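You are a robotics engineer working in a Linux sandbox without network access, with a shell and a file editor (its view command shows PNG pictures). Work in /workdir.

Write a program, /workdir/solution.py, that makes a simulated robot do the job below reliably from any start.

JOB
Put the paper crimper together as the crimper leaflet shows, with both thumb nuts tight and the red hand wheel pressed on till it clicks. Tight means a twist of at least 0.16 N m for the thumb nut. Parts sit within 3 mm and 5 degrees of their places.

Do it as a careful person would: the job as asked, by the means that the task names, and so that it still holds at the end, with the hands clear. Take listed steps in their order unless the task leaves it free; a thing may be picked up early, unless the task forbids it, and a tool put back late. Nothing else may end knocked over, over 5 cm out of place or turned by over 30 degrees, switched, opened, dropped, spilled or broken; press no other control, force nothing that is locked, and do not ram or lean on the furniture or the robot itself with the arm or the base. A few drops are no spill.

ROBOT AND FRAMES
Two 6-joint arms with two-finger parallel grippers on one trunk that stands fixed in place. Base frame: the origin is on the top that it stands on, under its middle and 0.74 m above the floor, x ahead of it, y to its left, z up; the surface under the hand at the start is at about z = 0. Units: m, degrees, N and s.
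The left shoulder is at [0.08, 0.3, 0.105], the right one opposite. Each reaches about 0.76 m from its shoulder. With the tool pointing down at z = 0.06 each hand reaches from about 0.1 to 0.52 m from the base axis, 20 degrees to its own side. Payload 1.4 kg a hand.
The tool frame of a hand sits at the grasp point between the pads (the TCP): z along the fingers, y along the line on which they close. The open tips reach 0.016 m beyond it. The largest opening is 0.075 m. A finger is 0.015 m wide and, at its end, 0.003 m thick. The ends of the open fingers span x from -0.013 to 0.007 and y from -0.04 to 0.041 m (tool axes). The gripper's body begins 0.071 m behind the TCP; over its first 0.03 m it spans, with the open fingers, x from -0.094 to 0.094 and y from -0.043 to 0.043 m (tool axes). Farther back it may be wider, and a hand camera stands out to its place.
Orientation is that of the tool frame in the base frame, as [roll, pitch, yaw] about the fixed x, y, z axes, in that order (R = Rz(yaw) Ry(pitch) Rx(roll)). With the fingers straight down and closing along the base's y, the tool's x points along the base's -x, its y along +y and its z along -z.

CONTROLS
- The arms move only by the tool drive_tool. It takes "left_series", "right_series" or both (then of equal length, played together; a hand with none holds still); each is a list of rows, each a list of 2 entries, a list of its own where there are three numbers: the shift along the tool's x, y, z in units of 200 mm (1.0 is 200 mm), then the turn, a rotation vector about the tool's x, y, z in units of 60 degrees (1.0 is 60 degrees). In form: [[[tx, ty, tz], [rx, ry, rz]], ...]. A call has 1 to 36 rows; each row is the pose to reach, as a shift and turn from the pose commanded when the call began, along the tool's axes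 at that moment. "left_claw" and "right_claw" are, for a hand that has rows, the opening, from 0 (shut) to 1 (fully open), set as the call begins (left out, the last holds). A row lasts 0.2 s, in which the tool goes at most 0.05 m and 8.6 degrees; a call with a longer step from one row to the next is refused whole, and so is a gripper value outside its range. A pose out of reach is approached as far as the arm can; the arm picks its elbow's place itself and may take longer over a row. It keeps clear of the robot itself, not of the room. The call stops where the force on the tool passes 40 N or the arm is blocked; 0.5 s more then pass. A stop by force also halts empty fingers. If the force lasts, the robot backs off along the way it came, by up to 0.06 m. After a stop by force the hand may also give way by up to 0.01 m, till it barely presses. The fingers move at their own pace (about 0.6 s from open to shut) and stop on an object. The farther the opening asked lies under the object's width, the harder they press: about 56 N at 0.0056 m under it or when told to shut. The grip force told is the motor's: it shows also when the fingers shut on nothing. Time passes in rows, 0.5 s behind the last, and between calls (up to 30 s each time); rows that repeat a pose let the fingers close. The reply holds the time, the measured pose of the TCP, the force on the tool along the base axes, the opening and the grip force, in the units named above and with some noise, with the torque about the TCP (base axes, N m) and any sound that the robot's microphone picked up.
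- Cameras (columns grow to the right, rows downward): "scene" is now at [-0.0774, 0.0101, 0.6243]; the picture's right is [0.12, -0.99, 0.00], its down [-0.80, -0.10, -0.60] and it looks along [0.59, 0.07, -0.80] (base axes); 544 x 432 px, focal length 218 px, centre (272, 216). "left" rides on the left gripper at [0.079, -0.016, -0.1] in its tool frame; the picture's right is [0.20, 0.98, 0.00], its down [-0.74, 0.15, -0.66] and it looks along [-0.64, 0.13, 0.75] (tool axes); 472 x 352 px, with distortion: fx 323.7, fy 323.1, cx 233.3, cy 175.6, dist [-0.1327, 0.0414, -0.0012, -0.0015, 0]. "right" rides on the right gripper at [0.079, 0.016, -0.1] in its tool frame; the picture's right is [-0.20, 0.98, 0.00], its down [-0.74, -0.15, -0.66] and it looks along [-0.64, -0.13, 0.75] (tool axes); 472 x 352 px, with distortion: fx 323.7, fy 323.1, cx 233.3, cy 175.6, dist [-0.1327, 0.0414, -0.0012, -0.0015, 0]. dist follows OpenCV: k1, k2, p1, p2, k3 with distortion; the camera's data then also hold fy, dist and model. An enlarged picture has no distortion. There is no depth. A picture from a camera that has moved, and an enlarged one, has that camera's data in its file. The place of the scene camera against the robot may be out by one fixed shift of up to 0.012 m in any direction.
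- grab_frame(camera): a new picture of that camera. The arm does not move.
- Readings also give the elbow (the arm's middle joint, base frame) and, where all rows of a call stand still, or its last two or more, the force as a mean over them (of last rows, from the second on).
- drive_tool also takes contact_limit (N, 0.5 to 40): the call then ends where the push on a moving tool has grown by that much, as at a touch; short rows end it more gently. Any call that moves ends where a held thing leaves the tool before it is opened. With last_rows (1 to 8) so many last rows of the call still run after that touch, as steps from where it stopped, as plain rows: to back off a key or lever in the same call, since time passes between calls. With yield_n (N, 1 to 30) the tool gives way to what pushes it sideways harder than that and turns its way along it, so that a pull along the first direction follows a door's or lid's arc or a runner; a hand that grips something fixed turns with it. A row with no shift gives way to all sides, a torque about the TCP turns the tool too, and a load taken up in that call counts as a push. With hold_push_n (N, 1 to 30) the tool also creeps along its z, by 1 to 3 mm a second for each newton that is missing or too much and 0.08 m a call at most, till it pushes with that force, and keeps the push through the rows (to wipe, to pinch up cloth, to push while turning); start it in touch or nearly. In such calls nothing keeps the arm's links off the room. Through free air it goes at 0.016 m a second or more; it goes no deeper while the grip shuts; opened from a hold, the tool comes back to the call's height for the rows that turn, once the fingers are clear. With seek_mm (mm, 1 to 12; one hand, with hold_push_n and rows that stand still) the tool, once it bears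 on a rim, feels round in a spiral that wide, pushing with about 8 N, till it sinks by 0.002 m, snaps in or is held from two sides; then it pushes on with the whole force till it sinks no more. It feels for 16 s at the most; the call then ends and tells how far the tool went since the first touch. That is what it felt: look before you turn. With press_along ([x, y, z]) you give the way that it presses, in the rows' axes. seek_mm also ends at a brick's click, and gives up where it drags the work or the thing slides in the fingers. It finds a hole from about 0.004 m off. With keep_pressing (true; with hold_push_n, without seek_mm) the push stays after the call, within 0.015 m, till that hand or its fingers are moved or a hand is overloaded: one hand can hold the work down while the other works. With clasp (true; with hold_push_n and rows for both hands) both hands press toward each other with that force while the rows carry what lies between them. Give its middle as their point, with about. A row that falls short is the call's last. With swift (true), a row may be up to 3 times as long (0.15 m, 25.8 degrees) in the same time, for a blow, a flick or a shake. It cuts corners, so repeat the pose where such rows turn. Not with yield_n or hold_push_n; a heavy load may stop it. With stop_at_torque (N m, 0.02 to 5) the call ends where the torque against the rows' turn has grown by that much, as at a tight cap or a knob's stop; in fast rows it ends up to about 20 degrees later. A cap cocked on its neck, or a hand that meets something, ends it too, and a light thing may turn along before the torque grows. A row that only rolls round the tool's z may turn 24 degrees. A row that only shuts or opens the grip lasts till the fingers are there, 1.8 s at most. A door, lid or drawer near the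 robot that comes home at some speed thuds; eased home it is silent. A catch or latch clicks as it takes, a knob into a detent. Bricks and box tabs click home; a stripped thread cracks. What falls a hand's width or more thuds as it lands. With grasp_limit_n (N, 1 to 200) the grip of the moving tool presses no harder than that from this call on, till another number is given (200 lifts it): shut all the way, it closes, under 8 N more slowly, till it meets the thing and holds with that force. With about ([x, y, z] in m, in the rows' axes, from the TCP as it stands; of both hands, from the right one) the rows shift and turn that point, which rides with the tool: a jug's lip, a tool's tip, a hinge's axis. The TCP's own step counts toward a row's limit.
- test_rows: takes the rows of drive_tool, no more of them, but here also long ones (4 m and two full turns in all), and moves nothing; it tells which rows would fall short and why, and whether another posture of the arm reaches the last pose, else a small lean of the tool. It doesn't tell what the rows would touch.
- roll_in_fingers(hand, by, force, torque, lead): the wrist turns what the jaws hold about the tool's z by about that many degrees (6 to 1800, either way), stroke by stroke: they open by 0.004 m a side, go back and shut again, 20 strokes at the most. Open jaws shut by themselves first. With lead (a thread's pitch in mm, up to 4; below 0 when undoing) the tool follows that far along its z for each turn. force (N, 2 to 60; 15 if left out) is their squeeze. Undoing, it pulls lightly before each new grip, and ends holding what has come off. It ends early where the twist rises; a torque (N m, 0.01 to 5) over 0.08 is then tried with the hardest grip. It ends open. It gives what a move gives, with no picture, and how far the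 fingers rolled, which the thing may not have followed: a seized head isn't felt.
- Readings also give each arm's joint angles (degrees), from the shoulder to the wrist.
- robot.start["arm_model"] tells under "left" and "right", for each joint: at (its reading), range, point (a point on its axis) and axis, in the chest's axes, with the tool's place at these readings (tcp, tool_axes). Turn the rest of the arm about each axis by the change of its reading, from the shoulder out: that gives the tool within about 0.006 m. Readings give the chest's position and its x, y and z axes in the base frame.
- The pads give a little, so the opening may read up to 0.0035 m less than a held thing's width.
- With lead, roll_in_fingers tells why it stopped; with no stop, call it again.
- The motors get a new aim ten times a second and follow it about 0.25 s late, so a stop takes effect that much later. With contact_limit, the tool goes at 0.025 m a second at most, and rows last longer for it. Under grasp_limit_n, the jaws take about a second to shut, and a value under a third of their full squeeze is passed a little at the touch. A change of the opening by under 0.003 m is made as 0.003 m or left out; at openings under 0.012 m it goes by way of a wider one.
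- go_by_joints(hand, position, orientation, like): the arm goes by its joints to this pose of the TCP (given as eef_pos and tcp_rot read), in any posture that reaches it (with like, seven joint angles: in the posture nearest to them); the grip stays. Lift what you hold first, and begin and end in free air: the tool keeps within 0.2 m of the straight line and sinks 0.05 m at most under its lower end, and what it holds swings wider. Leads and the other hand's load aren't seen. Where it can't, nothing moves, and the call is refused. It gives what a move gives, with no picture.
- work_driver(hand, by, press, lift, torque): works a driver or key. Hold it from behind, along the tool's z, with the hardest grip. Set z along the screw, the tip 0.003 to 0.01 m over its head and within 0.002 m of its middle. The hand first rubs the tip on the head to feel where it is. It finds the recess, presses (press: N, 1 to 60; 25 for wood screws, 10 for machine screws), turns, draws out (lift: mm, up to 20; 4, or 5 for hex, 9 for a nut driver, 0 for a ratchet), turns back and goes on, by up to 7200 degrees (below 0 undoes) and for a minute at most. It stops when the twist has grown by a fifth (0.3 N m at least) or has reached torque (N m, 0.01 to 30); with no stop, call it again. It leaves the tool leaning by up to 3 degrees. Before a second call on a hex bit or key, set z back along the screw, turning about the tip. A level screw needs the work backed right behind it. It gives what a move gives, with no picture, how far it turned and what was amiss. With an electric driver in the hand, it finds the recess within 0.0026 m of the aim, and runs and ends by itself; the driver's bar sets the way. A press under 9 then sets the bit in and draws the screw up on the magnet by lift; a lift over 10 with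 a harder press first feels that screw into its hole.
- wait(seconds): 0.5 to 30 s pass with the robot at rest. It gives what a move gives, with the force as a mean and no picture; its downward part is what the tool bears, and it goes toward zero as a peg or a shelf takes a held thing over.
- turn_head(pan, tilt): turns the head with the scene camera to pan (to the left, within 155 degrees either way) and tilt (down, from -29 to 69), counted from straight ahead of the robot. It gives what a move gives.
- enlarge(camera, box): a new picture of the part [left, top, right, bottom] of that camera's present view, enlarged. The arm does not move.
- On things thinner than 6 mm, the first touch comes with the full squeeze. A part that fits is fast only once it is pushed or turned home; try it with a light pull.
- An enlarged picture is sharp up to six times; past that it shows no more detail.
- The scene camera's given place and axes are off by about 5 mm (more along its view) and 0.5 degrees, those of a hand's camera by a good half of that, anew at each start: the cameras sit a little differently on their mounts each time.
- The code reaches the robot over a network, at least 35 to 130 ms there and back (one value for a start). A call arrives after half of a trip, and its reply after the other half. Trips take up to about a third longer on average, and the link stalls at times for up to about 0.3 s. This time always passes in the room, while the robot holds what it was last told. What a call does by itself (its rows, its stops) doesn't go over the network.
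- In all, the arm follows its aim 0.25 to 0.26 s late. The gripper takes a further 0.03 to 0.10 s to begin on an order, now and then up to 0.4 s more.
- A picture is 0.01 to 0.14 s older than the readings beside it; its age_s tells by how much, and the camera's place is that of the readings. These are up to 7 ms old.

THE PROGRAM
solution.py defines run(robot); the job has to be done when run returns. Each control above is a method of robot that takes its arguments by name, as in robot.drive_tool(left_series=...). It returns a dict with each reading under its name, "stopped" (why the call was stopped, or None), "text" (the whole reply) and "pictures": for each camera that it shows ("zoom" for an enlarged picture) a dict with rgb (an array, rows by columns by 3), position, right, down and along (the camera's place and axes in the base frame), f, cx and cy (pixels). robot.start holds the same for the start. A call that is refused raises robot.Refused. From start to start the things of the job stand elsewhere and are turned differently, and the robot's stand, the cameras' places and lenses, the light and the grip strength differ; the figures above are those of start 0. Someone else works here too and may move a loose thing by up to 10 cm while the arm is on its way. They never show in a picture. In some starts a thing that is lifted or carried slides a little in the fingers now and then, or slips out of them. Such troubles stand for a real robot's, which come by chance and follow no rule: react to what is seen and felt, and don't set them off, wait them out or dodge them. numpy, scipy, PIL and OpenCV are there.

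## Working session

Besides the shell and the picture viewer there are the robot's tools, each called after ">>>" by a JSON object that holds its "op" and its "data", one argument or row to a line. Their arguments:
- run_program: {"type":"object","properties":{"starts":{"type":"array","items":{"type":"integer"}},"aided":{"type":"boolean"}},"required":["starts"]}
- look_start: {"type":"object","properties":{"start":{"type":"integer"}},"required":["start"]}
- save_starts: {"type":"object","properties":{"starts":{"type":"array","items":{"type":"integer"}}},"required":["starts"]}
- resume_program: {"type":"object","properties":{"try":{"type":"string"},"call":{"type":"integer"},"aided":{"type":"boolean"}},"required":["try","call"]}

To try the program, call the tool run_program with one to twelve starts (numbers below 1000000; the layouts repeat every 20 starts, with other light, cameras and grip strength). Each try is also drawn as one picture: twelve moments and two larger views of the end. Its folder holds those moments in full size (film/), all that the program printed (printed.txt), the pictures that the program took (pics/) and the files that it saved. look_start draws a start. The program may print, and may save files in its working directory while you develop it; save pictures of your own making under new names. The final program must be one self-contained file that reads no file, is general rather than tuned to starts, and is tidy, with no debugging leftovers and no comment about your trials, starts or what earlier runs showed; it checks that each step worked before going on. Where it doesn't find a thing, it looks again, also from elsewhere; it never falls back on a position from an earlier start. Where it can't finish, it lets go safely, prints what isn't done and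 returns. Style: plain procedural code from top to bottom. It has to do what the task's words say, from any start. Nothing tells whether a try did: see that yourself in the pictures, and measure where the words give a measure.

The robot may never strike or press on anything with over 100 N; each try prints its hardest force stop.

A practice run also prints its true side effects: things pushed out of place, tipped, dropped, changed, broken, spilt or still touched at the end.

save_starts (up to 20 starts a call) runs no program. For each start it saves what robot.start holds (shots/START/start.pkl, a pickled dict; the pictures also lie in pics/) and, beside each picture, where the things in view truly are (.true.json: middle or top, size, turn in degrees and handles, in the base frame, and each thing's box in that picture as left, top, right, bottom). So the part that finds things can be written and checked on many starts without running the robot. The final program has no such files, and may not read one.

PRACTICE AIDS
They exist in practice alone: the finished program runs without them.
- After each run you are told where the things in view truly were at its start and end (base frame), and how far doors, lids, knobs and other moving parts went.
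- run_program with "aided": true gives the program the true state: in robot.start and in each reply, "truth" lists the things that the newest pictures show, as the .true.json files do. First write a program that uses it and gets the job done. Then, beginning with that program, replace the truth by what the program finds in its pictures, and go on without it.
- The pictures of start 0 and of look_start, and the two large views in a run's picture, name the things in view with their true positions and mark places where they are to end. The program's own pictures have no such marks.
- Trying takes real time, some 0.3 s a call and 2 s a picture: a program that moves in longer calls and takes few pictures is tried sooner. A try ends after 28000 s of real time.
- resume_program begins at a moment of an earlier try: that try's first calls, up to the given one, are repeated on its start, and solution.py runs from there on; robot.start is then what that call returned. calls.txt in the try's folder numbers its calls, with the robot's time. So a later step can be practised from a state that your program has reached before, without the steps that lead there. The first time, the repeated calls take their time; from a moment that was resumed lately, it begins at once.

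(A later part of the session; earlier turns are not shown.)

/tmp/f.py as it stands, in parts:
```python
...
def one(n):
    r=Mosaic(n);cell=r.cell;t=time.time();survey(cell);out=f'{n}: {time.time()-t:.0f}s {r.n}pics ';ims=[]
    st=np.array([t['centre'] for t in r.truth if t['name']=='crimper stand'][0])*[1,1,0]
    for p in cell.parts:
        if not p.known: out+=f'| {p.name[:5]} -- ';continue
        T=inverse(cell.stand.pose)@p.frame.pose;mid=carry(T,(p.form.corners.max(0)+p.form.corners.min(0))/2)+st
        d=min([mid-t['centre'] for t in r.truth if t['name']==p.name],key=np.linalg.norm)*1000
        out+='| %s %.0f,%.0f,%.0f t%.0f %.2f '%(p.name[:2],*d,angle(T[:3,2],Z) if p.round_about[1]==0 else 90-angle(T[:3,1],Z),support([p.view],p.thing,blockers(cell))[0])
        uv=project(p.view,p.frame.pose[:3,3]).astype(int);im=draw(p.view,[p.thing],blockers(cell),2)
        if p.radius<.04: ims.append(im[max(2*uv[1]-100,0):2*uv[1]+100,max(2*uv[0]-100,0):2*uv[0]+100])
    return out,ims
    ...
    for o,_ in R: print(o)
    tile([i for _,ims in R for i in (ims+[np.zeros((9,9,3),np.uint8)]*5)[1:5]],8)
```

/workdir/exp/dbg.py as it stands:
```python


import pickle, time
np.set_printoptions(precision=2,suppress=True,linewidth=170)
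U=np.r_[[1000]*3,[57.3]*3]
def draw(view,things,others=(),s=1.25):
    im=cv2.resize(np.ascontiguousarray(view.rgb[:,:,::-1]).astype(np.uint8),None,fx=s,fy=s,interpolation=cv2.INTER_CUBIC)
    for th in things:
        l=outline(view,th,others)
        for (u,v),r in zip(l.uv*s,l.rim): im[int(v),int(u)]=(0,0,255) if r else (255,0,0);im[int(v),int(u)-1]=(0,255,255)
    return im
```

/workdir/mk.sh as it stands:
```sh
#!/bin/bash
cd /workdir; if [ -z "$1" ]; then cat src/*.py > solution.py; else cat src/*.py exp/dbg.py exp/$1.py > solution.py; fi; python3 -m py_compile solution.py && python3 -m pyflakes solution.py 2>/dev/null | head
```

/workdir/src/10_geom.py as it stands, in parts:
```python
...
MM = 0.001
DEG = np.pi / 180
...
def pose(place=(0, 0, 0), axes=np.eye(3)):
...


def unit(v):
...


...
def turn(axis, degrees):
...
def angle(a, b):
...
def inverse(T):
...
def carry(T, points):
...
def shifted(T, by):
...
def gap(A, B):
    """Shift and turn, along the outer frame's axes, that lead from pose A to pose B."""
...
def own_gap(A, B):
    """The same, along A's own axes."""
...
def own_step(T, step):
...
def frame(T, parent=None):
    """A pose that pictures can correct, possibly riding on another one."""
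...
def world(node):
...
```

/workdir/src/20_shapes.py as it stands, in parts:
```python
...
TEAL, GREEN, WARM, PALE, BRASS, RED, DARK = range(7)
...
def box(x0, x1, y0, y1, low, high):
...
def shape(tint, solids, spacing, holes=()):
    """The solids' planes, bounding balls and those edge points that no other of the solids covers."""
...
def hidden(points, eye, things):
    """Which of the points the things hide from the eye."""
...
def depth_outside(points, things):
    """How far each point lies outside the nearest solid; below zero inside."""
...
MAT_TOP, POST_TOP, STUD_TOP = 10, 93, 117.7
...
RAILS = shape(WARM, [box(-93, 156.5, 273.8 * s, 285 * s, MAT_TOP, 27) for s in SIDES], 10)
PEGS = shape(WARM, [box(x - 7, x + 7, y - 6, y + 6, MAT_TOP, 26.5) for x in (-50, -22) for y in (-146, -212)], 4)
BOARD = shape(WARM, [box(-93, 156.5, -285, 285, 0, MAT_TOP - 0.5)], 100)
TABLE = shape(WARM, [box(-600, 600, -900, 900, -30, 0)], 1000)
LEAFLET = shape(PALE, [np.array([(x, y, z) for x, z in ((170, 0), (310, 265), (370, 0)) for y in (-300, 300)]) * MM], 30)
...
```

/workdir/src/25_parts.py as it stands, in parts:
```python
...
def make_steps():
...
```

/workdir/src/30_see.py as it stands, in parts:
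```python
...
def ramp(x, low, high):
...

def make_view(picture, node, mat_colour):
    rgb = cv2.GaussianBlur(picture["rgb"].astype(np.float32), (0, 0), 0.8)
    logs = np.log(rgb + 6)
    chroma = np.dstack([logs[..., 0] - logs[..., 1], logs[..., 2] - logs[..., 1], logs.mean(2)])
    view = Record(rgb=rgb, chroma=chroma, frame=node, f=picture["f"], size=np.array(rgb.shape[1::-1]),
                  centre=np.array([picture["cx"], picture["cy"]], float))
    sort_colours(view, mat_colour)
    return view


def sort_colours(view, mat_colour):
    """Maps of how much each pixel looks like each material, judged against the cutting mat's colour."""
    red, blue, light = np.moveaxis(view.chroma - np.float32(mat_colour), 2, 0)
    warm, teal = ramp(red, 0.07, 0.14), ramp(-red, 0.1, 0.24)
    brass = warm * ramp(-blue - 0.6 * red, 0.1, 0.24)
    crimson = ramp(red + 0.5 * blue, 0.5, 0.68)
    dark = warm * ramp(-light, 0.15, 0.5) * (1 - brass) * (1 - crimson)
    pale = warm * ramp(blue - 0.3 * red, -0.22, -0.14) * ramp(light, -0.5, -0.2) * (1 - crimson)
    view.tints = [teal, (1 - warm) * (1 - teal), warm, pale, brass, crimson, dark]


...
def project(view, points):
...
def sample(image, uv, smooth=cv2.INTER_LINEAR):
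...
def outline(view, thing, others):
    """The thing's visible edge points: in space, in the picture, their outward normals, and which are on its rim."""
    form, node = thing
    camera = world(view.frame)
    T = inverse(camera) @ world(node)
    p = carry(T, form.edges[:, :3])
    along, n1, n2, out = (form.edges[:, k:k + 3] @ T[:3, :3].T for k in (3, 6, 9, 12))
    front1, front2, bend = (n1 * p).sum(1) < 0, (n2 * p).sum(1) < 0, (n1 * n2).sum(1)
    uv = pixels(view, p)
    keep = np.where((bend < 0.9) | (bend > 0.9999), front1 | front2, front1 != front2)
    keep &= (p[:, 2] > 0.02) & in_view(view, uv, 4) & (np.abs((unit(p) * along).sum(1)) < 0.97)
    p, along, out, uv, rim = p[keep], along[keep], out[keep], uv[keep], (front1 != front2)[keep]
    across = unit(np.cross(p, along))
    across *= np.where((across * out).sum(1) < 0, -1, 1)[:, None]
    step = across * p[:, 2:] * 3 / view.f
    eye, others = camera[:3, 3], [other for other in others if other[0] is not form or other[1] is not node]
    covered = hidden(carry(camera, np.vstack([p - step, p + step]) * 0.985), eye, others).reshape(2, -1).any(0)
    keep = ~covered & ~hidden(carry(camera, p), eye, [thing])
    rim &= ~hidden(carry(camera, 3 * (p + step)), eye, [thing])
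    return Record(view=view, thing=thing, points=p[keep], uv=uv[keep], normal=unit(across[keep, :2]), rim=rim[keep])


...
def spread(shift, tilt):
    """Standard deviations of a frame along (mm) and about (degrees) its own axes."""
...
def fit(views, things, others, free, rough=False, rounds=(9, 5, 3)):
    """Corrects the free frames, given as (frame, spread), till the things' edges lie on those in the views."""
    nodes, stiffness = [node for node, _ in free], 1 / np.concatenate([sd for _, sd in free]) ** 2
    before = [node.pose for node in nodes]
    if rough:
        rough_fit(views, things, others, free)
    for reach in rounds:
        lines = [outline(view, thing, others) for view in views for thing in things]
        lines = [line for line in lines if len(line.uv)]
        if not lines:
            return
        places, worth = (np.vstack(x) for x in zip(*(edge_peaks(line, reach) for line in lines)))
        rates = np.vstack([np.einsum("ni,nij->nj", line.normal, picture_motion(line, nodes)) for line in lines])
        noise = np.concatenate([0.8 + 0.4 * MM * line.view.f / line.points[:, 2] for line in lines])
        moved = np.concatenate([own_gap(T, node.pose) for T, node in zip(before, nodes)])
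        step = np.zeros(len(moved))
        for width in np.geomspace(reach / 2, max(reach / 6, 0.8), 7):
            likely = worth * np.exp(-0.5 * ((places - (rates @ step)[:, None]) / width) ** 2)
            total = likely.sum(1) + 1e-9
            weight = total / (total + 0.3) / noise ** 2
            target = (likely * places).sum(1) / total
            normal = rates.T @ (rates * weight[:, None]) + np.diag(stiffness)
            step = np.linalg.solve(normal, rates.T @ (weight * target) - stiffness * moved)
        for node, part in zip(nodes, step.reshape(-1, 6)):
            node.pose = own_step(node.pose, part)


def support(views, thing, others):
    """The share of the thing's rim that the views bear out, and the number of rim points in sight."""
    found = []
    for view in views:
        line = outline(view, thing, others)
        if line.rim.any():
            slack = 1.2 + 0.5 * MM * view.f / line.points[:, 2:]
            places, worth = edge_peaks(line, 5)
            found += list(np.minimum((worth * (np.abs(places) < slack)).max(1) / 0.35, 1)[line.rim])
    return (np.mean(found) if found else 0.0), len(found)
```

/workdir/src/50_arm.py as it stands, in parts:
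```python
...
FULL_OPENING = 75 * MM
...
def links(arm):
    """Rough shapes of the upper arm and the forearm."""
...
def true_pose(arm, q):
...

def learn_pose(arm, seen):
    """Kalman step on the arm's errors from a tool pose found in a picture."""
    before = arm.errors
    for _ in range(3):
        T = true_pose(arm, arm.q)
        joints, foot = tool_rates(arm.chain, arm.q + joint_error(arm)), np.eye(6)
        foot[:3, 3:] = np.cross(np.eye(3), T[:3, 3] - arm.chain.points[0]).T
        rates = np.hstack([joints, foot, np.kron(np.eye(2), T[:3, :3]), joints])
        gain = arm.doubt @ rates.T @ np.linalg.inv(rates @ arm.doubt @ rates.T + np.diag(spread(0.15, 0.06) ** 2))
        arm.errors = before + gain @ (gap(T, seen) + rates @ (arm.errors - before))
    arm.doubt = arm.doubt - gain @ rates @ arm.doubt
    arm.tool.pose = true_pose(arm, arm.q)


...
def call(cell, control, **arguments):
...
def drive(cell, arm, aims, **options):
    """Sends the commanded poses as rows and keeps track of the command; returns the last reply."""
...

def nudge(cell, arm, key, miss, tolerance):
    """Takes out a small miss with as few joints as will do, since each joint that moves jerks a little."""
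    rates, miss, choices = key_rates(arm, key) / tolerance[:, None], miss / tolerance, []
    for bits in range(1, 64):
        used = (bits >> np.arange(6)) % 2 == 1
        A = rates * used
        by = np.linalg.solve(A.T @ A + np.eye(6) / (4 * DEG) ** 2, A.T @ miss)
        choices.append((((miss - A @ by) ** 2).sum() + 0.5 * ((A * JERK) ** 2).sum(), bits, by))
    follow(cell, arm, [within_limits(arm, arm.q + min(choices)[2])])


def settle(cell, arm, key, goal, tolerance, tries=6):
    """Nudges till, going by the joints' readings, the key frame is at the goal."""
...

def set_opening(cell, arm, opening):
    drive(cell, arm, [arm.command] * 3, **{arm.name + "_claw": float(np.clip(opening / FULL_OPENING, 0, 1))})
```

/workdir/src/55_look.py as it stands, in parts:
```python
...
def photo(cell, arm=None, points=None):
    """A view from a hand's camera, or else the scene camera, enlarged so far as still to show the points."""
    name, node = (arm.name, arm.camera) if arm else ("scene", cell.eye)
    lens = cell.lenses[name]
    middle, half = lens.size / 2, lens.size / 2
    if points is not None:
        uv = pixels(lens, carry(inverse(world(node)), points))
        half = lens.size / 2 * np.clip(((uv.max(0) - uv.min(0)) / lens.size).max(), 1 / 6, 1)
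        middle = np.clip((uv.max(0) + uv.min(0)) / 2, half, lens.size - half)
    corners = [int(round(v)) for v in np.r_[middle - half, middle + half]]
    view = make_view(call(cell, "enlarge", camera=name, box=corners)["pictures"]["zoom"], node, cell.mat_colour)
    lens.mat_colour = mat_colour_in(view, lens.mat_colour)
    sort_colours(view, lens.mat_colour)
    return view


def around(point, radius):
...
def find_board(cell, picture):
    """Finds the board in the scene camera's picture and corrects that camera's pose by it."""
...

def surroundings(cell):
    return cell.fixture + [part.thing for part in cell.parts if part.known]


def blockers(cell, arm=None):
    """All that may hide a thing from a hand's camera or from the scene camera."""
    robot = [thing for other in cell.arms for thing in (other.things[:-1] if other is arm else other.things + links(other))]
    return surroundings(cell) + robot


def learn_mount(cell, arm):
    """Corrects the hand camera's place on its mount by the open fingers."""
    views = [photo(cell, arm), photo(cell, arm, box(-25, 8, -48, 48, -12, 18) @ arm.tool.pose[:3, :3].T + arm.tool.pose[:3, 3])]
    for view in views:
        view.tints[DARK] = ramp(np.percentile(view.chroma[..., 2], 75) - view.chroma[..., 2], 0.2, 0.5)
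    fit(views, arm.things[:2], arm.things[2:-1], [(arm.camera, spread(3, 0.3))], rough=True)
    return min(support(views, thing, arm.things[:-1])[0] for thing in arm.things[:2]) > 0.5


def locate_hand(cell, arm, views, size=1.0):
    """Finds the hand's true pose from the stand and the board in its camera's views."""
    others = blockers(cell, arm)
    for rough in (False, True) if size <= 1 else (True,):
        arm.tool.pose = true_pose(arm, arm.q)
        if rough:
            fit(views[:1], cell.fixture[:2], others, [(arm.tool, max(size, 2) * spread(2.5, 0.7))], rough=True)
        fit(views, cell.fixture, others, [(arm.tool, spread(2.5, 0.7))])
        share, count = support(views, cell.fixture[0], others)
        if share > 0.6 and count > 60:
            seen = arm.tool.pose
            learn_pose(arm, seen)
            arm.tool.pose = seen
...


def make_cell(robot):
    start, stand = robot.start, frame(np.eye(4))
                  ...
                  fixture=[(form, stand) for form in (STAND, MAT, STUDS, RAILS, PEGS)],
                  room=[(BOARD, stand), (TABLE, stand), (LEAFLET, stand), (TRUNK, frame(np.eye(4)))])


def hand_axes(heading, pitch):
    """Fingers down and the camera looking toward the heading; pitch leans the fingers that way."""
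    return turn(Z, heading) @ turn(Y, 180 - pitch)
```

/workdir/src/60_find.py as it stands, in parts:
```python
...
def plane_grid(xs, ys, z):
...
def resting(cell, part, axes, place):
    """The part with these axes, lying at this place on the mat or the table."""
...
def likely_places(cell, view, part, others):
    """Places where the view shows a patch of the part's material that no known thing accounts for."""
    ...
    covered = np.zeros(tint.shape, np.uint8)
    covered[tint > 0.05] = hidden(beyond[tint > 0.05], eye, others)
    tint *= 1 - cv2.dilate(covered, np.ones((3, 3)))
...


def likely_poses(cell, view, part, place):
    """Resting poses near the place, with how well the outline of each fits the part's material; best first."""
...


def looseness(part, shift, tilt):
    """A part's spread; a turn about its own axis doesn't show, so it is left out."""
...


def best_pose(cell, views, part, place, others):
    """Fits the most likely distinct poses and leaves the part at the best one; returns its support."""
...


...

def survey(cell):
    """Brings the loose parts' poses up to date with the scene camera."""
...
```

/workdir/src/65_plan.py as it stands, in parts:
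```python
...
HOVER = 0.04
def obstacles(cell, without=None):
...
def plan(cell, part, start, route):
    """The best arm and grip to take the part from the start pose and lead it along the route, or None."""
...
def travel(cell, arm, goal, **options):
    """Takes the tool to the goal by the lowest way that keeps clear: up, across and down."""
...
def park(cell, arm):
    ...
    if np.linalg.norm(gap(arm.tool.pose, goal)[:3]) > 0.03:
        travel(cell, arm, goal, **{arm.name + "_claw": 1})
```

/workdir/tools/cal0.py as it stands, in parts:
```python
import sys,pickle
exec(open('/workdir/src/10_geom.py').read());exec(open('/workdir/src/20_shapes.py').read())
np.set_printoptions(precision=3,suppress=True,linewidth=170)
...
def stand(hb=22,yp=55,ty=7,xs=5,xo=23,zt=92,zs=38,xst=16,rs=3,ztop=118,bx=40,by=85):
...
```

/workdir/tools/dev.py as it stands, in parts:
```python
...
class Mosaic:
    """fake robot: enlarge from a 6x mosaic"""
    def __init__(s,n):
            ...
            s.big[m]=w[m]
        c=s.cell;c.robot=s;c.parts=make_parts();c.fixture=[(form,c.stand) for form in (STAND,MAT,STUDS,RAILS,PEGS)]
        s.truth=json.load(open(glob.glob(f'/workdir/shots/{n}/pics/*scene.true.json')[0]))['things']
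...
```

```bash
cd /workdir && python3 - <<'E'
import re
s=open('src/30_see.py').read()
s=s.replace("""    dark = warm * ramp(-light, 0.15, 0.5) * (1 - brass) * (1 - crimson)
""","""    dark = np.maximum(warm * ramp(-light, 0.15, 0.5), 0.5 * (1 - teal) * ramp(-light, 0.7, 1)) * (1 - brass) * (1 - crimson)
""")
s=s.replace('''    """The share of the thing's rim that the views bear out, and the number of rim points in sight."""''','''    """The share of the thing's edges that the views bear out, and the number of edge points in sight."""''')
s=s.replace('''        if line.rim.any():
            slack''','''        if len(line.uv):
            slack''')
s=s.replace("found += list(np.minimum((worth * (np.abs(places) < slack)).max(1) / 0.35, 1)[line.rim])","found += list(np.minimum((worth * (np.abs(places) < slack)).max(1) / 0.35, 1))")
open('src/30_see.py','w').write(s)
s=open('src/60_find.py').read()
a=s.index('def likely_poses');b=s.index('def looseness')
s=s[:a]+'''def likely_poses(cell, view, part, place, rest):
    """Poses of that rest near the place, with how well the outline of each fits the part's material; best first."""
    eye, found = world(view.frame)[:3, 3], []
    width = max(1.8 * MM * view.f / np.linalg.norm(place - eye), 1.5)
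    tint = cv2.GaussianBlur(view.tints[part.form.tint], (0, 0), width / 2)
    reach = max(0.012, 0.45 * part.radius)
    shifts = plane_grid(*[np.arange(-reach, reach, 2 * MM)] * 2, 0).reshape(-1, 3)
    for yaw in np.arange(0, 1 if abs(rest[2] @ part.round_about) > 0.9 else 360, min(12, 0.4 / part.radius)):
        T = resting(cell, part, turn(Z, yaw) @ rest, place)
        T[:3, 3] = eye + (place - eye) * (T[2, 3] - eye[2]) / (place[2] - eye[2])
        line = outline(view, (part.form, frame(T)), [])
        k = np.flatnonzero(line.rim)
        k = k[::len(k) // 90 + 1]
        if len(k) > 10:
            uv = line.uv[k] + (project(view, T[:3, 3] + shifts) - project(view, T[:3, 3]))[:, None]
            score = (sample(tint, uv - width * line.normal[k]) - sample(tint, uv + width * line.normal[k])).mean(1)
            found.append((score.max(), shifted(T, shifts[score.argmax()])))
    return sorted(found, key=lambda item: -item[0])


'''+s[b:]
a=s.index('def best_pose');b=s.index('def survey')
s=s[:a]+'''def set_down(cell, part, eye):
    """Shifts the part along the line of sight till it just bears on what is under it."""
    way, things = unit(part.frame.pose[:3, 3] - eye), obstacles(cell, part)
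    part.frame.pose = shifted(part.frame.pose, -0.008 * way)
    for _ in range(28):
        part.frame.pose = shifted(part.frame.pose, 0.5 * MM * way)
        if depth_outside(carry(part.frame.pose, part.form.probes), things).min() < 0:
            return


def best_pose(cell, view, part, place, others):
    """Fits the most likely distinct poses of each rest and leaves the part at the best one; returns its support."""
    best = (0, part.frame.pose)
    for k, rest in enumerate(part.rests):
        tried = []
        for _, T in likely_poses(cell, view, part, place, rest):
            if len(tried) < 3 and not any(np.abs(gap(T @ S, old)[3:]).max() < 20 * DEG for old in tried for S in part.twins):
                tried.append(T)
                part.frame.pose = T
                fit([view], [part.thing], others, [(part.frame, looseness(part, 4, 7))], rounds=(12, 8, 5, 3))
                share, count = support([view], part.thing, others)
                best = max(best, (share * min(count / 30, 1) - 0.03 * (k > 0), part.frame.pose), key=lambda item: item[0])
    part.frame.pose = best[1]
    return best[0]


def search(cell, part, view, arm=None):
    """Looks for the part in a wide view, then in enlarged ones; sets whether it is known."""
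    part.known, part.view = False, None
    others = blockers(cell, arm)
    places = [max((item for rest in part.rests for item in likely_poses(cell, view, part, place, rest)),
                  key=lambda item: item[0], default=(0, None)) for place in likely_places(cell, view, part, others)]
    for score, T in sorted(places, key=lambda item: -item[0])[:3]:
        if score > 0.15 and not part.known:
            close = photo(cell, arm, around(T[:3, 3], 1.4 * part.radius + 0.01))
            if best_pose(cell, close, part, T[:3, 3], others) > 0.65:
                set_down(cell, part, world(close.frame)[:3, 3])
                part.known, part.view = True, None if arm else close


'''+s[b:]
open('src/60_find.py','w').write(s)
E
OMP_NUM_THREADS=1 python3 /tmp/f.py
```

```text
1: 20s 9pics | dr 0,0,-0 t1 0.87 | id -0,-0,0 t-1 0.86 | br 4,-2,-6 t1 0.96 | ha 1,0,-1 t-0 1.00 | pr -1,0,1 t39 0.97 | pr -0,-0,-1 t1 0.97 | th -0,-0,-0 t0 0.99 | th -0,0,-0 t0 1.00 
4: 21s 9pics | dr 0,0,-0 t1 0.86 | id 0,-0,-0 t-1 0.88 | br 4,-2,-5 t1 0.99 | ha 1,0,-1 t-0 0.98 | pr -0,0,0 t4 0.98 | pr -0,-0,-1 t0 0.97 | th -0,-0,-0 t0 0.98 | th -0,0,-0 t0 0.98 
6: 20s 9pics | dr 0,0,-0 t1 0.85 | id -0,0,-1 t0 0.83 | br 4,-2,-5 t1 0.99 | ha 0,0,-1 t-0 0.96 | pr -0,-1,-0 t5 1.00 | pr 0,-0,-0 t90 0.93 | th -0,-0,-0 t1 1.00 | th -0,0,-0 t0 0.96 
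10: 20s 9pics | dr 0,0,0 t2 0.95 | id 0,0,-1 t-0 0.93 | br 5,-3,-7 t1 1.00 | ha -1,2,-1 t5 0.97 | pr -6,2,2 t17 0.97 | pr -0,0,1 t39 0.98 | th -0,0,-0 t0 0.99 | th -0,0,-0 t1 1.00 
12: 21s 9pics | dr 1,0,-0 t1 0.85 | id -0,-0,1 t-1 0.87 | br 4,-1,-5 t1 0.96 | ha 1,0,-1 t-0 1.00 | pr -0,-0,0 t91 0.97 | pr -1,0,0 t90 0.94 | th -0,0,0 t1 0.99 | th -64,-24,-0 t0 0.97 
13: 20s 9pics | dr 0,0,-0 t1 0.89 | id -1,0,-1 t0 0.87 | br 3,-2,-5 t1 0.98 | ha 0,0,-1 t-0 0.96 | pr -1,-0,1 t39 0.98 | pr -0,0,-1 t0 0.98 | th -0,-0,-0 t0 1.00 | th -0,0,-0 t0 0.98 
14: 21s 9pics | dr -1,0,-1 t0 0.86 | id -0,0,-1 t-0 0.86 | br 4,-2,-5 t1 0.96 | ha 0,0,-1 t-0 1.00 | pr -1,-1,-0 t3 1.00 | pr -1,0,0 t90 0.98 | th 0,-0,-0 t0 0.96 | th -0,0,-0 t0 0.99 
15: 21s 9pics | dr 1,0,-0 t1 0.90 | id -0,0,-0 t-1 0.89 | br 4,-2,-6 t1 1.00 | ha 0,0,-1 t-0 0.99 | pr 0,1,2 t101 0.91 | pr -2,2,4 t0 0.96 | th -0,0,-0 t0 1.00 | th -0,0,-0 t0 0.99 
16: 20s 9pics | dr 0,0,-1 t1 0.85 | id 0,0,-0 t-1 0.86 | br 4,-2,-5 t1 0.99 | ha 1,0,-1 t-0 0.99 | pr -0,0,-1 t0 0.98 | pr -0,2,1 t39 0.80 | th 0,-0,-0 t0 0.99 | th -0,0,-0 t0 0.95 
18: 18s 9pics | dr 1,0,-1 t1 0.86 | id 0,0,-1 t-0 0.84 | br 4,-2,-6 t1 0.98 | ha 0,0,-1 t0 1.00 | pr -3,-1,5 t6 1.00 | pr -3,1,5 t0 0.98 | th -0,0,-0 t1 0.99 | th -0,-0,-0 t1 0.92 
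```

```bash
cd /workdir && python3 - <<'E'
s=open('src/60_find.py').read()
a=s.index('def set_down');b=s.index('def best_pose')
s=s[:a]+'''def set_down(cell, part, eye):
    """Shifts the part a little along the line of sight, so that it just bears on what is under it."""
    way, things = unit(part.frame.pose[:3, 3] - eye), obstacles(cell, part)
    points, shifts = carry(part.frame.pose, part.form.probes), np.arange(-8, 8.1, 0.5) * MM
    costs = [(by / 4) ** 2 + depth_outside(points + by * way, things).min() ** 2 for by in shifts]
    part.frame.pose = shifted(part.frame.pose, shifts[np.argmin(costs)] * way)


'''+s[b:]
open('src/60_find.py','w').write(s)
s=open('/tmp/f.py').read()
s=s.replace("[1:5]],8)","[1:3]],6)").replace("-100","-130").replace("+100","+130")
open('/tmp/f.py','w').write(s)
E
OMP_NUM_THREADS=1 python3 /tmp/f.py 10 15 16 18 4 6| cut -c1-20,108-170; grep -o '"pressure block", "centre[^}]*tilt": [0-9]*' shots/{10,15,16,4,6}/pics/*scene.true.json
```

```text
10: 20s 9pics | dr 0,2 t17 0.97 | pr -0,1,1 t39 0.98 | th -0,0,0 t0 0.99 | th -0,0,
15: 18s 9pics | dr 1,2 t101 0.91 | pr 1,-0,-2 t0 0.99 | th -0,0,-0 t0 1.00 | th -0,
16: 19s 9pics | dr 00,-0 t0 0.98 | pr -0,1,0 t39 0.80 | th -0,0,0 t0 1.00 | th -0,0
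18: 19s 9pics | dr 10 t6 1.00 | pr 0,-0,-0 t0 0.99 | th -0,0,-0 t1 0.99 | th -0,-0,
4: 20s 9pics | dr 1,,-0 t4 0.98 | pr -0,0,-0 t0 0.97 | th -0,-0,0 t0 0.98 | th -0,-
6: 20s 9pics | dr 0,,-0 t5 1.00 | pr 0,-0,-0 t90 0.93 | th -1,-0,0 t1 1.00 | th -0,
shots/10/pics/000_scene.true.json:"pressure block", "centre": [0.191, -0.22, 0.012], "size": [0.014, 0.046, 0.025], "yaw": 65.0, "tilt": 38
shots/10/pics/000_scene.true.json:"pressure block", "centre": [0.284, -0.283, 0.022], "size": [0.014, 0.046, 0.025], "yaw": 152.0, "tilt": 38
shots/15/pics/000_scene.true.json:"pressure block", "centre": [0.269, -0.218, 0.026], "size": [0.014, 0.046, 0.025], "yaw": 24.0, "tilt": 0
shots/15/pics/000_scene.true.json:"pressure block", "centre": [0.182, -0.12, 0.007], "size": [0.014, 0.046, 0.025], "yaw": -150.0, "tilt": 90
shots/16/pics/000_scene.true.json:"pressure block", "centre": [0.224, -0.02, 0.023], "size": [0.014, 0.046, 0.025], "yaw": -38.0, "tilt": 0
shots/16/pics/000_scene.true.json:"pressure block", "centre": [0.31, -0.221, 0.022], "size": [0.014, 0.046, 0.025], "yaw": 46.0, "tilt": 38
shots/4/pics/000_scene.true.json:"pressure block", "centre": [0.202, -0.122, 0.013], "size": [0.014, 0.046, 0.025], "yaw": 131.0, "tilt": 0
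shots/4/pics/000_scene.true.json:"pressure block", "centre": [0.246, -0.201, 0.024], "size": [0.014, 0.046, 0.025], "yaw": -144.0, "tilt": 4
shots/6/pics/000_scene.true.json:"pressure block", "centre": [0.219, -0.056, 0.023], "size": [0.014, 0.046, 0.025], "yaw": 91.0, "tilt": 0
shots/6/pics/000_scene.true.json:"pressure block", "centre": [0.184, -0.109, 0.007], "size": [0.014, 0.046, 0.025], "yaw": -163.0, "tilt": 90
```

View /workdir/view/a.png

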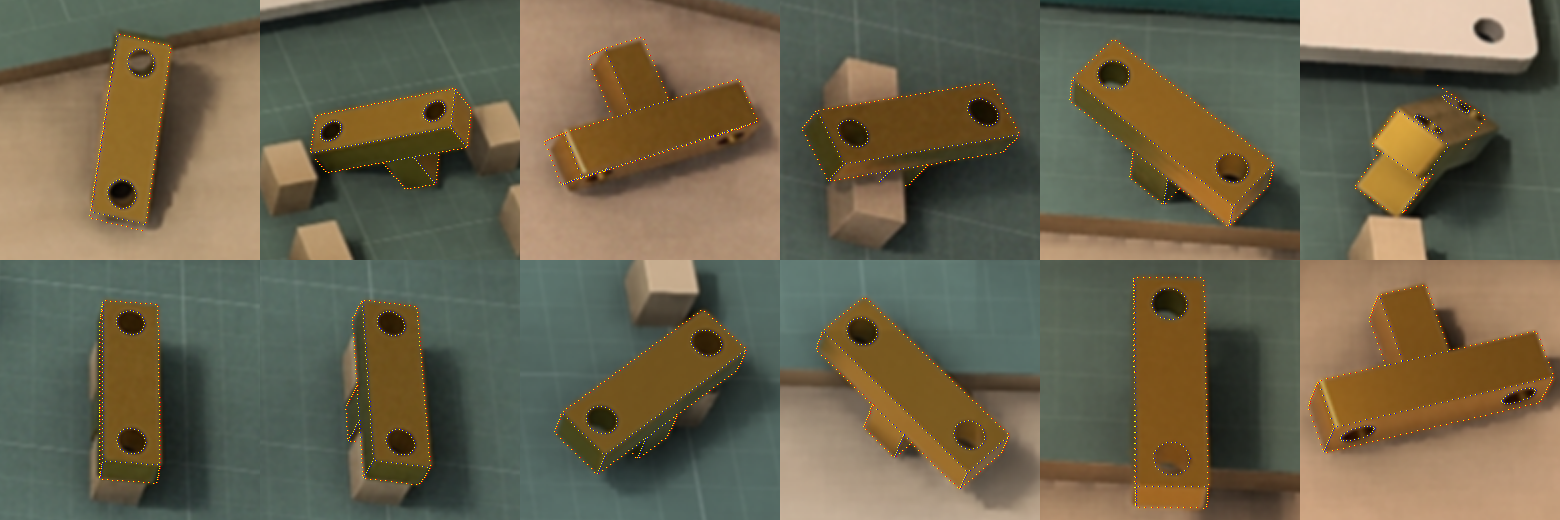

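```bash
cd /workdir && python3 - <<'E'
s=open('src/30_see.py').read()
s=s.replace('''def make_view(picture, node, mat_colour):
''','''def make_view(picture, node, mat_colour, robot=()):
    """A picture made ready for fitting; robot lists the robot's own shapes that may stand in its way."""
''')
s=s.replace("size=np.array(rgb.shape[1::-1]),\n","size=np.array(rgb.shape[1::-1]), robot=list(robot),\n")
s=s.replace("eye, others = camera[:3, 3], [other for other in others if","eye, others = camera[:3, 3], [other for other in others + view.robot if")
s=s.replace('''    """Corrects the free frames, given as (frame, spread), till the things' edges lie on those in the views."""
''','''    """Corrects the free frames, given as (frame, spread), till the things' edges lie on those in the views.

    Returns the covariance that is left.
    """
''')
s=s.replace("    before = [node.pose for node in nodes]\n","    before, normal = [node.pose for node in nodes], np.diag(stiffness)\n")
s=s.replace("        if not lines:\n            return\n","        if not lines:\n            break\n")
s=s.replace("""            node.pose = own_step(node.pose, part)
""","""            node.pose = own_step(node.pose, part)
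    return np.linalg.inv(normal)
""")
open('src/30_see.py','w').write(s)

s=open('src/55_look.py').read()
s=s[:s.index('\n\ndef hand_axes')]
s=s.replace('''    view = make_view(call(cell, "enlarge", camera=name, box=corners)["pictures"]["zoom"], node, cell.mat_colour)
''','''    picture = call(cell, "enlarge", camera=name, box=corners)["pictures"]["zoom"]
    robot = [thing for other in cell.arms for thing in (other.things[:-1] if other is arm else other.things + links(other))]
    view = make_view(picture, node, cell.mat_colour, robot)
''')
a=s.index('def blockers');b=s.index('def learn_mount')
s=s[:a]+s[b:]
s=s.replace("arm.things[:2], arm.things[2:-1], [(arm.camera","arm.things[:2], [], [(arm.camera").replace("support(views, thing, arm.things[:-1])","support(views, thing, [])")
s=s.replace("blockers(cell, arm)","surroundings(cell)")
open('src/55_look.py','w').write(s)
s=open('src/60_find.py').read()
s=s.replace("blockers(cell, arm)","surroundings(cell)").replace("blockers(cell)","surroundings(cell)").replace("hidden(beyond[tint > 0.05], eye, others)","hidden(beyond[tint > 0.05], eye, others + view.robot)")
open('src/60_find.py','w').write(s)
s=open('src/20_shapes.py').read()
s=s.replace("for y in (-146, -212)], 4)\n","for y in (-146, -212)], 4)\nRISERS = shape(WARM, [box(38, 78, y - 5, y + 5, MAT_TOP, 20) for y in (-146, -226)], 4)\n")
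open('src/20_shapes.py','w').write(s)
s=open('src/55_look.py').read()
s=s.replace("room=[(BOARD, stand),","room=[(RISERS, stand), (BOARD, stand),")
open('src/55_look.py','w').write(s)
E
sed -i 's/blockers(cell)/surroundings(cell)/g' /tmp/f.py
sed -i 's/c.fixture=\[(form,c.stand) for form in (STAND,MAT,STUDS,RAILS,PEGS)\]/c.fixture=[(form,c.stand) for form in (STAND,MAT,STUDS,RAILS,PEGS)];c.room=[(form,c.stand) for form in (RISERS,BOARD,TABLE,LEAFLET)]+c.room[-1:]/' tools/dev.py
cat > /tmp/g.py <<'E'
import sys,os;sys.path.insert(0,'/workdir/tools')
from dev import *
from multiprocessing import Pool
def surveyed(n):
    r=Mosaic(n);cell=r.cell;f=f'/tmp/sv{n}.pkl'
    if not os.path.exists(f): survey(cell);pickle.dump([p.frame.pose for p in cell.parts],open(f,'wb'))
    for p,T in zip(cell.parts,pickle.load(open(f,'rb'))): p.frame.pose=T;p.known=True
    return cell
def hp(T): return '%.0f/%.0f/%.0f'%(np.arctan2(-(-T[0,1]),T[1,1])*-57.3,np.arctan2(T[2,0],-T[2,2])*-57.3,np.arcsin(T[2,1])*57.3)
def one(n):
    cell=surveyed(n);out=f'{n}: '
    for step in make_steps():
        seat=cell.stand.pose@pose(step.seat);route=[shifted(seat,-step.way*d) for d in (0,step.entry/2,step.entry+.004,step.entry+.025)]
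        t=time.time();ps=[(plan(cell,p,p.frame.pose,route),p) for p in cell.parts if p.name==step.name and not p.placed]
        for w,p in ps:
            out+='\n   %s %s'%(step.label[:12],'-- tilt %.0f'%angle(p.frame.pose[:3,2],Z) if w is None else '%s c%.1f w%.0f take %s put %s open %.0f %.0f'%(w.arm.name[0],w.cost,w.grip.width*1e3,hp(p.frame.pose@w.take.twin@w.grip.pose),hp(seat@w.put.twin@w.grip.pose),w.take.opening*1e3,w.put.opening*1e3))
        out+=' %.0fs'%(time.time()-t)
        w,p=min(ps,key=lambda x:x[0].cost if x[0] else 1e9);p.placed=True;p.frame.pose=seat
    return out
if __name__=='__main__':
    for o in Pool(2).map(one,[int(a) for a in sys.argv[1:]]): print(o)
E
OMP_NUM_THREADS=1 python3 /tmp/g.py 18 12
```

```text
18: 
   driving roll l c2.2 w27 take -90/24/0 put -90/25/0 open 43 43 0s
   idler roller l c2.4 w27 take -90/25/-0 put -90/25/0 open 43 43 1s
   left pressur l c3.2 w14 take 0/15/-6 put 0/15/-0 open 30 30
   left pressur r c4.9 w46 take 90/25/-0 put 90/25/-0 open 62 62 1s
   right pressu r c2.8 w14 take 0/20/0 put 0/20/-0 open 30 30 1s
   bridge plate r c3.1 w50 take 90/19/-0 put 90/20/-0 open 66 66 0s
   left thumb n l c3.3 w26 take -60/14/-0 put -45/15/0 open 42 42
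   left thumb n l c4.1 w26 take -90/15/0 put -45/15/0 open 37 42 8s
   right thumb  r c4.2 w26 take 90/15/-0 put 60/15/-0 open 37 42 5s
   hand wheel r c4.0 w39 take 90/50/-0 put 90/50/-0 open 55 55 2s
12: 
   driving roll l c2.5 w27 take -90/24/-0 put -90/25/0 open 43 43 0s
   idler roller l c2.7 w27 take -91/26/0 put -90/25/0 open 43 43 0s
   left pressur l c13.2 w46 take -175/-21/-1 put -90/70/0 open 62 62
   left pressur l c12.3 w46 take -173/-25/2 put -90/65/0 open 62 62 2s
   right pressu l c13.5 w46 take -175/-21/-1 put -90/70/0 open 62 62 1s
   bridge plate r c2.9 w50 take 89/19/-1 put 90/20/-0 open 66 66 0s
   left thumb n l c3.7 w26 take -60/20/-1 put -45/20/0 open 42 42
   left thumb n l c5.4 w26 take -90/15/0 put -45/15/0 open 33 42 8s
   right thumb  r c3.6 w26 take 30/10/-0 put 45/10/-0 open 42 42 4s
   hand wheel r c3.8 w39 take 90/50/-0 put 90/50/-0 open 55 55 2s
```

```bash
cd /workdir && python3 - <<'E'
s=open('src/50_arm.py').read()
s=s.replace('''def learn_pose(arm, seen):
    """Kalman step on the arm's errors from a tool pose found in a picture."""
    before = arm.errors
''','''def learn_pose(arm, cover):
    """Kalman step on the arm's errors from the tool's pose as pictures have just corrected it, with its covariance."""
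    seen, before = arm.tool.pose, arm.errors
    axes = np.kron(np.eye(2), seen[:3, :3])
    noise = 3 * axes @ cover[:6, :6] @ axes.T + np.diag(spread(0.08, 0.04) ** 2)
''')
s=s.replace("np.diag(spread(0.15, 0.06) ** 2))","noise)")
s=s.replace('''    arm.doubt = arm.doubt - gain @ rates @ arm.doubt
    arm.tool.pose = true_pose(arm, arm.q)
''','''    arm.doubt = arm.doubt - gain @ rates @ arm.doubt
''')
s=s.replace('''def set_opening(cell, arm, opening):
    drive(cell, arm, [arm.command] * 3, **{arm.name + "_claw": float(np.clip(opening / FULL_OPENING, 0, 1))})
''','''def claw(arm, opening):
    return {arm.name + "_claw": float(np.clip(opening / FULL_OPENING, 0, 1))}


def set_opening(cell, arm, opening):
    drive(cell, arm, [arm.command] * 3, **claw(arm, opening))
''')
open('src/50_arm.py','w').write(s)
s=open('src/55_look.py').read()
a=s.index('def locate_hand');b=s.index('def make_cell')
s=s[:a]+'''def locate_hand(cell, arm):
    """Finds the hand's true pose from the stand and the board, however far off the arm's readings are."""
    views, others = [photo(cell, arm)], surroundings(cell)
    fit(views, cell.fixture[:2], others, [(arm.tool, spread(10, 2.8))], rough=True)
    cover = fit(views, cell.fixture, others, [(arm.tool, spread(2.5, 0.7))])
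    share, count = support(views, cell.fixture[0], others)
    if share > 0.6 and count > 60:
        learn_pose(arm, cover)
    arm.tool.pose = true_pose(arm, arm.q)
    return share > 0.6 and count > 60


'''+s[b:]
open('src/55_look.py','w').write(s)
s=open('src/65_plan.py').read()
s=s.replace('**{arm.name + "_claw": 1})','**claw(arm, FULL_OPENING))')
open('src/65_plan.py','w').write(s)
E
cat > src/70_handle.py <<'E'


# ---------------------------------------------------------------- taking a part

GAP = 3.5 * MM


def calibrate(cell, arm):
    """Learns the arm's errors by looks at the stand from well clear of it."""
    found = 0
    for x, y, z, heading in ((-30, 190, 150, 80), (-110, 100, 140, 35), (20, 180, 110, 100), (-70, 170, 170, 60)):
        goal = pose(np.array([x, y * arm.side, z]) * MM, hand_axes(-heading * arm.side, 22))
        if found < 3 and travel(cell, arm, cell.stand.pose @ goal):
            found += locate_hand(cell, arm)
    return found > 0


def play_of(arm, part, size):
    """How far a part may be from its supposed pose; between the pads it can hardly shift across or turn against them."""
    if arm.held is not part:
        return looseness(part, 2 * size, 3 * size)
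    across = part.frame.pose[1, :3] ** 2
    return looseness(part, size * (1.5 - 1.1 * across), size * (1 + 2 * across))


def look(cell, arm, part, points):
    """Fits the hand and the part to pictures from the hand's and the scene camera; tells whether they bear it out."""
    views, others = [photo(cell, arm), photo(cell, arm, points), photo(cell, None, points)], surroundings(cell)
    eye = views[2].frame = frame(cell.eye.pose)
    before, held = part.frame.pose, arm.held is part
    for size in (1, 2.5):
        arm.tool.pose, part.frame.pose, eye.pose = true_pose(arm, arm.q), before, cell.eye.pose
        hand = (arm.tool, size * spread(2.5, 0.7))
        fit(views[:1], cell.fixture + [part.thing] * (not held), others, [hand], rough=size > 1, rounds=(12, 7))
        fit(views[::2], [part.thing], others, [(part.frame, play_of(arm, part, size))], rough=size > 1, rounds=(12, 7))
        cover = fit(views, cell.fixture + [part.thing], others, [hand, (part.frame, play_of(arm, part, 1)), (eye, spread(0.3, 0.02))])
        (share, count), (stand_share, stand_count) = (support(views[:2], thing, others) for thing in (part.thing, cell.fixture[0]))
        if share > 0.65 and count > 30 and (stand_share > 0.6 or stand_count < 60):
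            learn_pose(arm, cover)
            if not held:
                part.frame.pose = true_pose(arm, arm.q) @ inverse(arm.tool.pose) @ part.frame.pose
                arm.tool.pose = true_pose(arm, arm.q)
            return True
    arm.tool.pose, part.frame.pose = true_pose(arm, arm.q), before
    return False


def look_at(cell, arm, part):
    return look(cell, arm, part, around(world(part.frame)[:3, 3], part.radius + 0.012))


def holds(arm):
    return arm.held is not None and -5 * MM < arm.opening - arm.width < 3 * MM


def close_on(cell, arm, part, way):
    """Shuts the fingers. The part then rides on the tool, squared up by the pads and in the twin that is to go to the seat."""
    off = own_gap(way.grip.pose, inverse(part.frame.pose @ way.take.twin) @ arm.tool.pose) * [1, 0, 1, 0, 1, 0]
    set_opening(cell, arm, 0)
    arm.held, arm.width = part, way.grip.width
    part.frame.pose, part.frame.parent = inverse(way.put.twin @ own_step(way.grip.pose, off)), arm.tool


def let_go(cell, arm, opening):
    part, arm.held = arm.held, None
    part.frame.pose, part.frame.parent = world(part.frame), None
    set_opening(cell, arm, opening)


def take(cell, part, way):
    """Comes down on the part, looking at each stage, grips and lifts it; tells whether the hand holds it."""
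    arm, hold = way.arm, way.take.twin @ way.grip.pose
    if not travel(cell, arm, shifted(part.frame.pose @ hold, HOVER * Z), **claw(arm, way.take.opening)):
        return False
    for rise in (0.35 * HOVER, 0):
        part.known = look_at(cell, arm, part)
        if not part.known or slide(cell, arm, shifted(part.frame.pose @ hold, rise * Z))["stopped"]:
            return False
    if look_at(cell, arm, part):
        settle(cell, arm, np.eye(4), part.frame.pose @ hold, spread((1.5, 1.5, 1.2), 2.5), 3)
    close_on(cell, arm, part, way)
    if holds(arm):
        slide(cell, arm, shifted(arm.tool.pose, HOVER * Z))
    return holds(arm)


# ---------------------------------------------------------------- fitting a part

def seat_of(cell, step, height=0.0):
    """The part's pose at this height before its seat."""
    return cell.stand.pose @ pose(step.seat - height * step.way)


def route_of(cell, step):
    return [seat_of(cell, step, height) for height in (0, step.entry / 2, step.entry + GAP, step.entry + 0.02)]


def miss_of(cell, step, part, height=0.0):
    return own_gap(world(part.frame) @ pose(step.key), seat_of(cell, step, height) @ pose(step.key))


def look_at_fit(cell, arm, step):
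    mouth = carry(seat_of(cell, step, step.entry), step.key)
    return look(cell, arm, arm.held, np.vstack([carry(world(arm.held.frame), arm.held.form.corners), around(mouth, 0.025)]))


def align(cell, arm, step, height):
    """Looks and nudges till the held part is in line with its seat, at this height before it."""
    part = arm.held
    for _ in range(8):
        if not (holds(arm) and look_at_fit(cell, arm, step)):
            return False
        miss = miss_of(cell, step, part, height)
        if (np.abs(miss) < step.tolerance).all():
            break
        if np.linalg.norm(miss[:3]) > 5 * MM:
            slide(cell, arm, seat_of(cell, step, height + 1.5 * MM) @ inverse(part.frame.pose))
        settle(cell, arm, part.frame.pose @ pose(step.key), seat_of(cell, step, height) @ pose(step.key), 0.7 * step.tolerance)
    return True


def push(cell, arm, step):
    """Leads the aligned part to its seat in short moves, and stops where it makes no headway."""
    part, left = arm.held, np.inf
    nudge(cell, arm, part.frame.pose @ pose(step.key), np.r_[(GAP + 3 * MM) * step.way, 0, 0, 0],
          step.tolerance * np.r_[1, 1, 1, 3, 3, 3], learn=False)
    while holds(arm):
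        before, left = left, miss_of(cell, step, part)[:3] @ step.way
        if before - left < 2 * MM or left < -0.5 * MM:
            break
        slide(cell, arm, seat_of(cell, step, max(left - 0.01, -2.5 * MM)) @ inverse(part.frame.pose), 0.004, learn=False)


def insert(cell, arm, step):
    """Puts the held part in its seat; where it catches, backs off a little, aligns it anew and pushes again."""
    part, height = arm.held, step.entry + GAP
    if not travel(cell, arm, seat_of(cell, step, height + 0.012) @ inverse(part.frame.pose)):
        return False
    for _ in range(6):
        if not align(cell, arm, step, height):
            return False
        push(cell, arm, step)
        if not (holds(arm) and look_at_fit(cell, arm, step)):
            return False
        left = miss_of(cell, step, part)[:3] @ step.way
        if left < 1.5 * MM:
            return True
        height = min(left, step.entry) + GAP
    return False
E
python3 - <<'E'
s=open('/workdir/src/50_arm.py').read()
s=s.replace("def nudge(cell, arm, key, miss, tolerance):","def nudge(cell, arm, key, miss, tolerance, learn=True):").replace("arm.q + min(choices)[2])])","arm.q + min(choices)[2])], learn)")
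open('/workdir/src/50_arm.py','w').write(s)
E
cat >> exp/dbg.py <<'E'
LOG=[];NP=[0];LAST=[None]
def log(*a):
    print(*a)
def fm(v,n=1): return '['+' '.join(f'%.{n}f'%x for x in v)+']'
_call=call;NC=[0]
def call(cell,control,**k):
    r=_call(cell,control,**k);NC[0]+=1;LAST[0]=r
    if r.get('stopped') or r.get('sound') or 'microphone' in r.get('text','') or 'heard' in r.get('text',''): log('   !',NC[0],control,r.get('stopped'),[l for l in r['text'].split('\n') if 'micro' in l or 'heard' in l or 'sound' in l])
    return r
_photo=photo;VIEWS=[]
def photo(*a):
    v=_photo(*a);VIEWS.append(v);del VIEWS[:-3];return v
_look=look
def look(cell,arm,part,points,*a):
    T0=true_pose(arm,arm.q);P0=part.frame.pose;t=time.time()
    ok=_look(cell,arm,part,points,*a);NP[0]+=1;o=surroundings(cell)
    sp=[support([v],part.thing,o) for v in VIEWS];ss=support(VIEWS[:2],cell.fixture[0],o)
    W=inverse(cell.stand.pose)@world(part.frame)
    log(' L%d c%d'%(NP[0],NC[0]),part.name[:5],'ok' if ok else 'FAIL','sup',' '.join('%.2f/%d'%x for x in sp+[ss]),'dT',fm(gap(T0,arm.tool.pose)*U),'dP',fm(own_gap(P0,part.frame.pose)*U),'at',fm(gap(np.eye(4),W)*U))
    ims=[draw(v,cell.fixture+[part.thing],o,1.25) for v in VIEWS];h=min(i.shape[0] for i in ims)
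    cv2.imwrite('L%03d.jpg'%NP[0],np.hstack([i[(i.shape[0]-h)//2:][:h] for i in ims]))
    return ok
_nudge=nudge
def nudge(cell,arm,key,miss,tol,**k):
    q=arm.q;T=true_pose(arm,q)@key;_nudge(cell,arm,key,miss,tol,**k)
    log('   n',fm(miss*U),'got',fm(own_gap(T,true_pose(arm,arm.q)@key)*U),'dq',fm((arm.q-q)/DEG))
_slide=slide
def slide(cell,arm,T,*a,**k):
    T0=true_pose(arm,arm.q);r=_slide(cell,arm,T,*a,**k)
    log('   s',fm(gap(T0,T)[:3]*1e3),'short',fm(gap(arm.tool.pose,T)*U),'F',fm(r[arm.name+'_ft_force'],0),'w %.1f'%(arm.opening*1e3));return r
def keep(cell,name):
    r=cell.robot;cell.robot=None;pickle.dump(cell,open(name+'.pkl','wb'));cell.robot=r;log('== kept',name,'at call',NC[0])
E
cat > exp/e8.py <<'E'
def run(robot):
    cell=make_cell(robot)
    print(find_board(cell,robot.start['pictures']['scene']))
    for arm in cell.arms: print(learn_mount(cell,arm));park(cell,arm)
    survey(cell)
    for arm in cell.arms: print(calibrate(cell,arm));park(cell,arm)
    for k,step in enumerate(make_steps()[:5]):
        keep(cell,'s%d'%k)
        ways=[(w,p) for p in cell.parts if p.name==step.name and not p.placed and p.known for w in [plan(cell,p,p.frame.pose,route_of(cell,step))] if w]
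        way,part=min(ways,key=lambda x:x[0].cost);arm=way.arm
        for o in cell.arms:
            if o is not arm: park(cell,o)
        print(step.label,arm.name,way.cost)
        if not take(cell,part,way): print('take failed');return
        ok=insert(cell,arm,step);print('insert',ok)
        if not ok: return
        let_go(cell,arm,way.put.opening);slide(cell,arm,shifted(arm.tool.pose,Z*(step.entry+.01)));part.placed=True
        look_at(cell,arm,part)
E
./mk.sh e8
```

```text
(no output)
```

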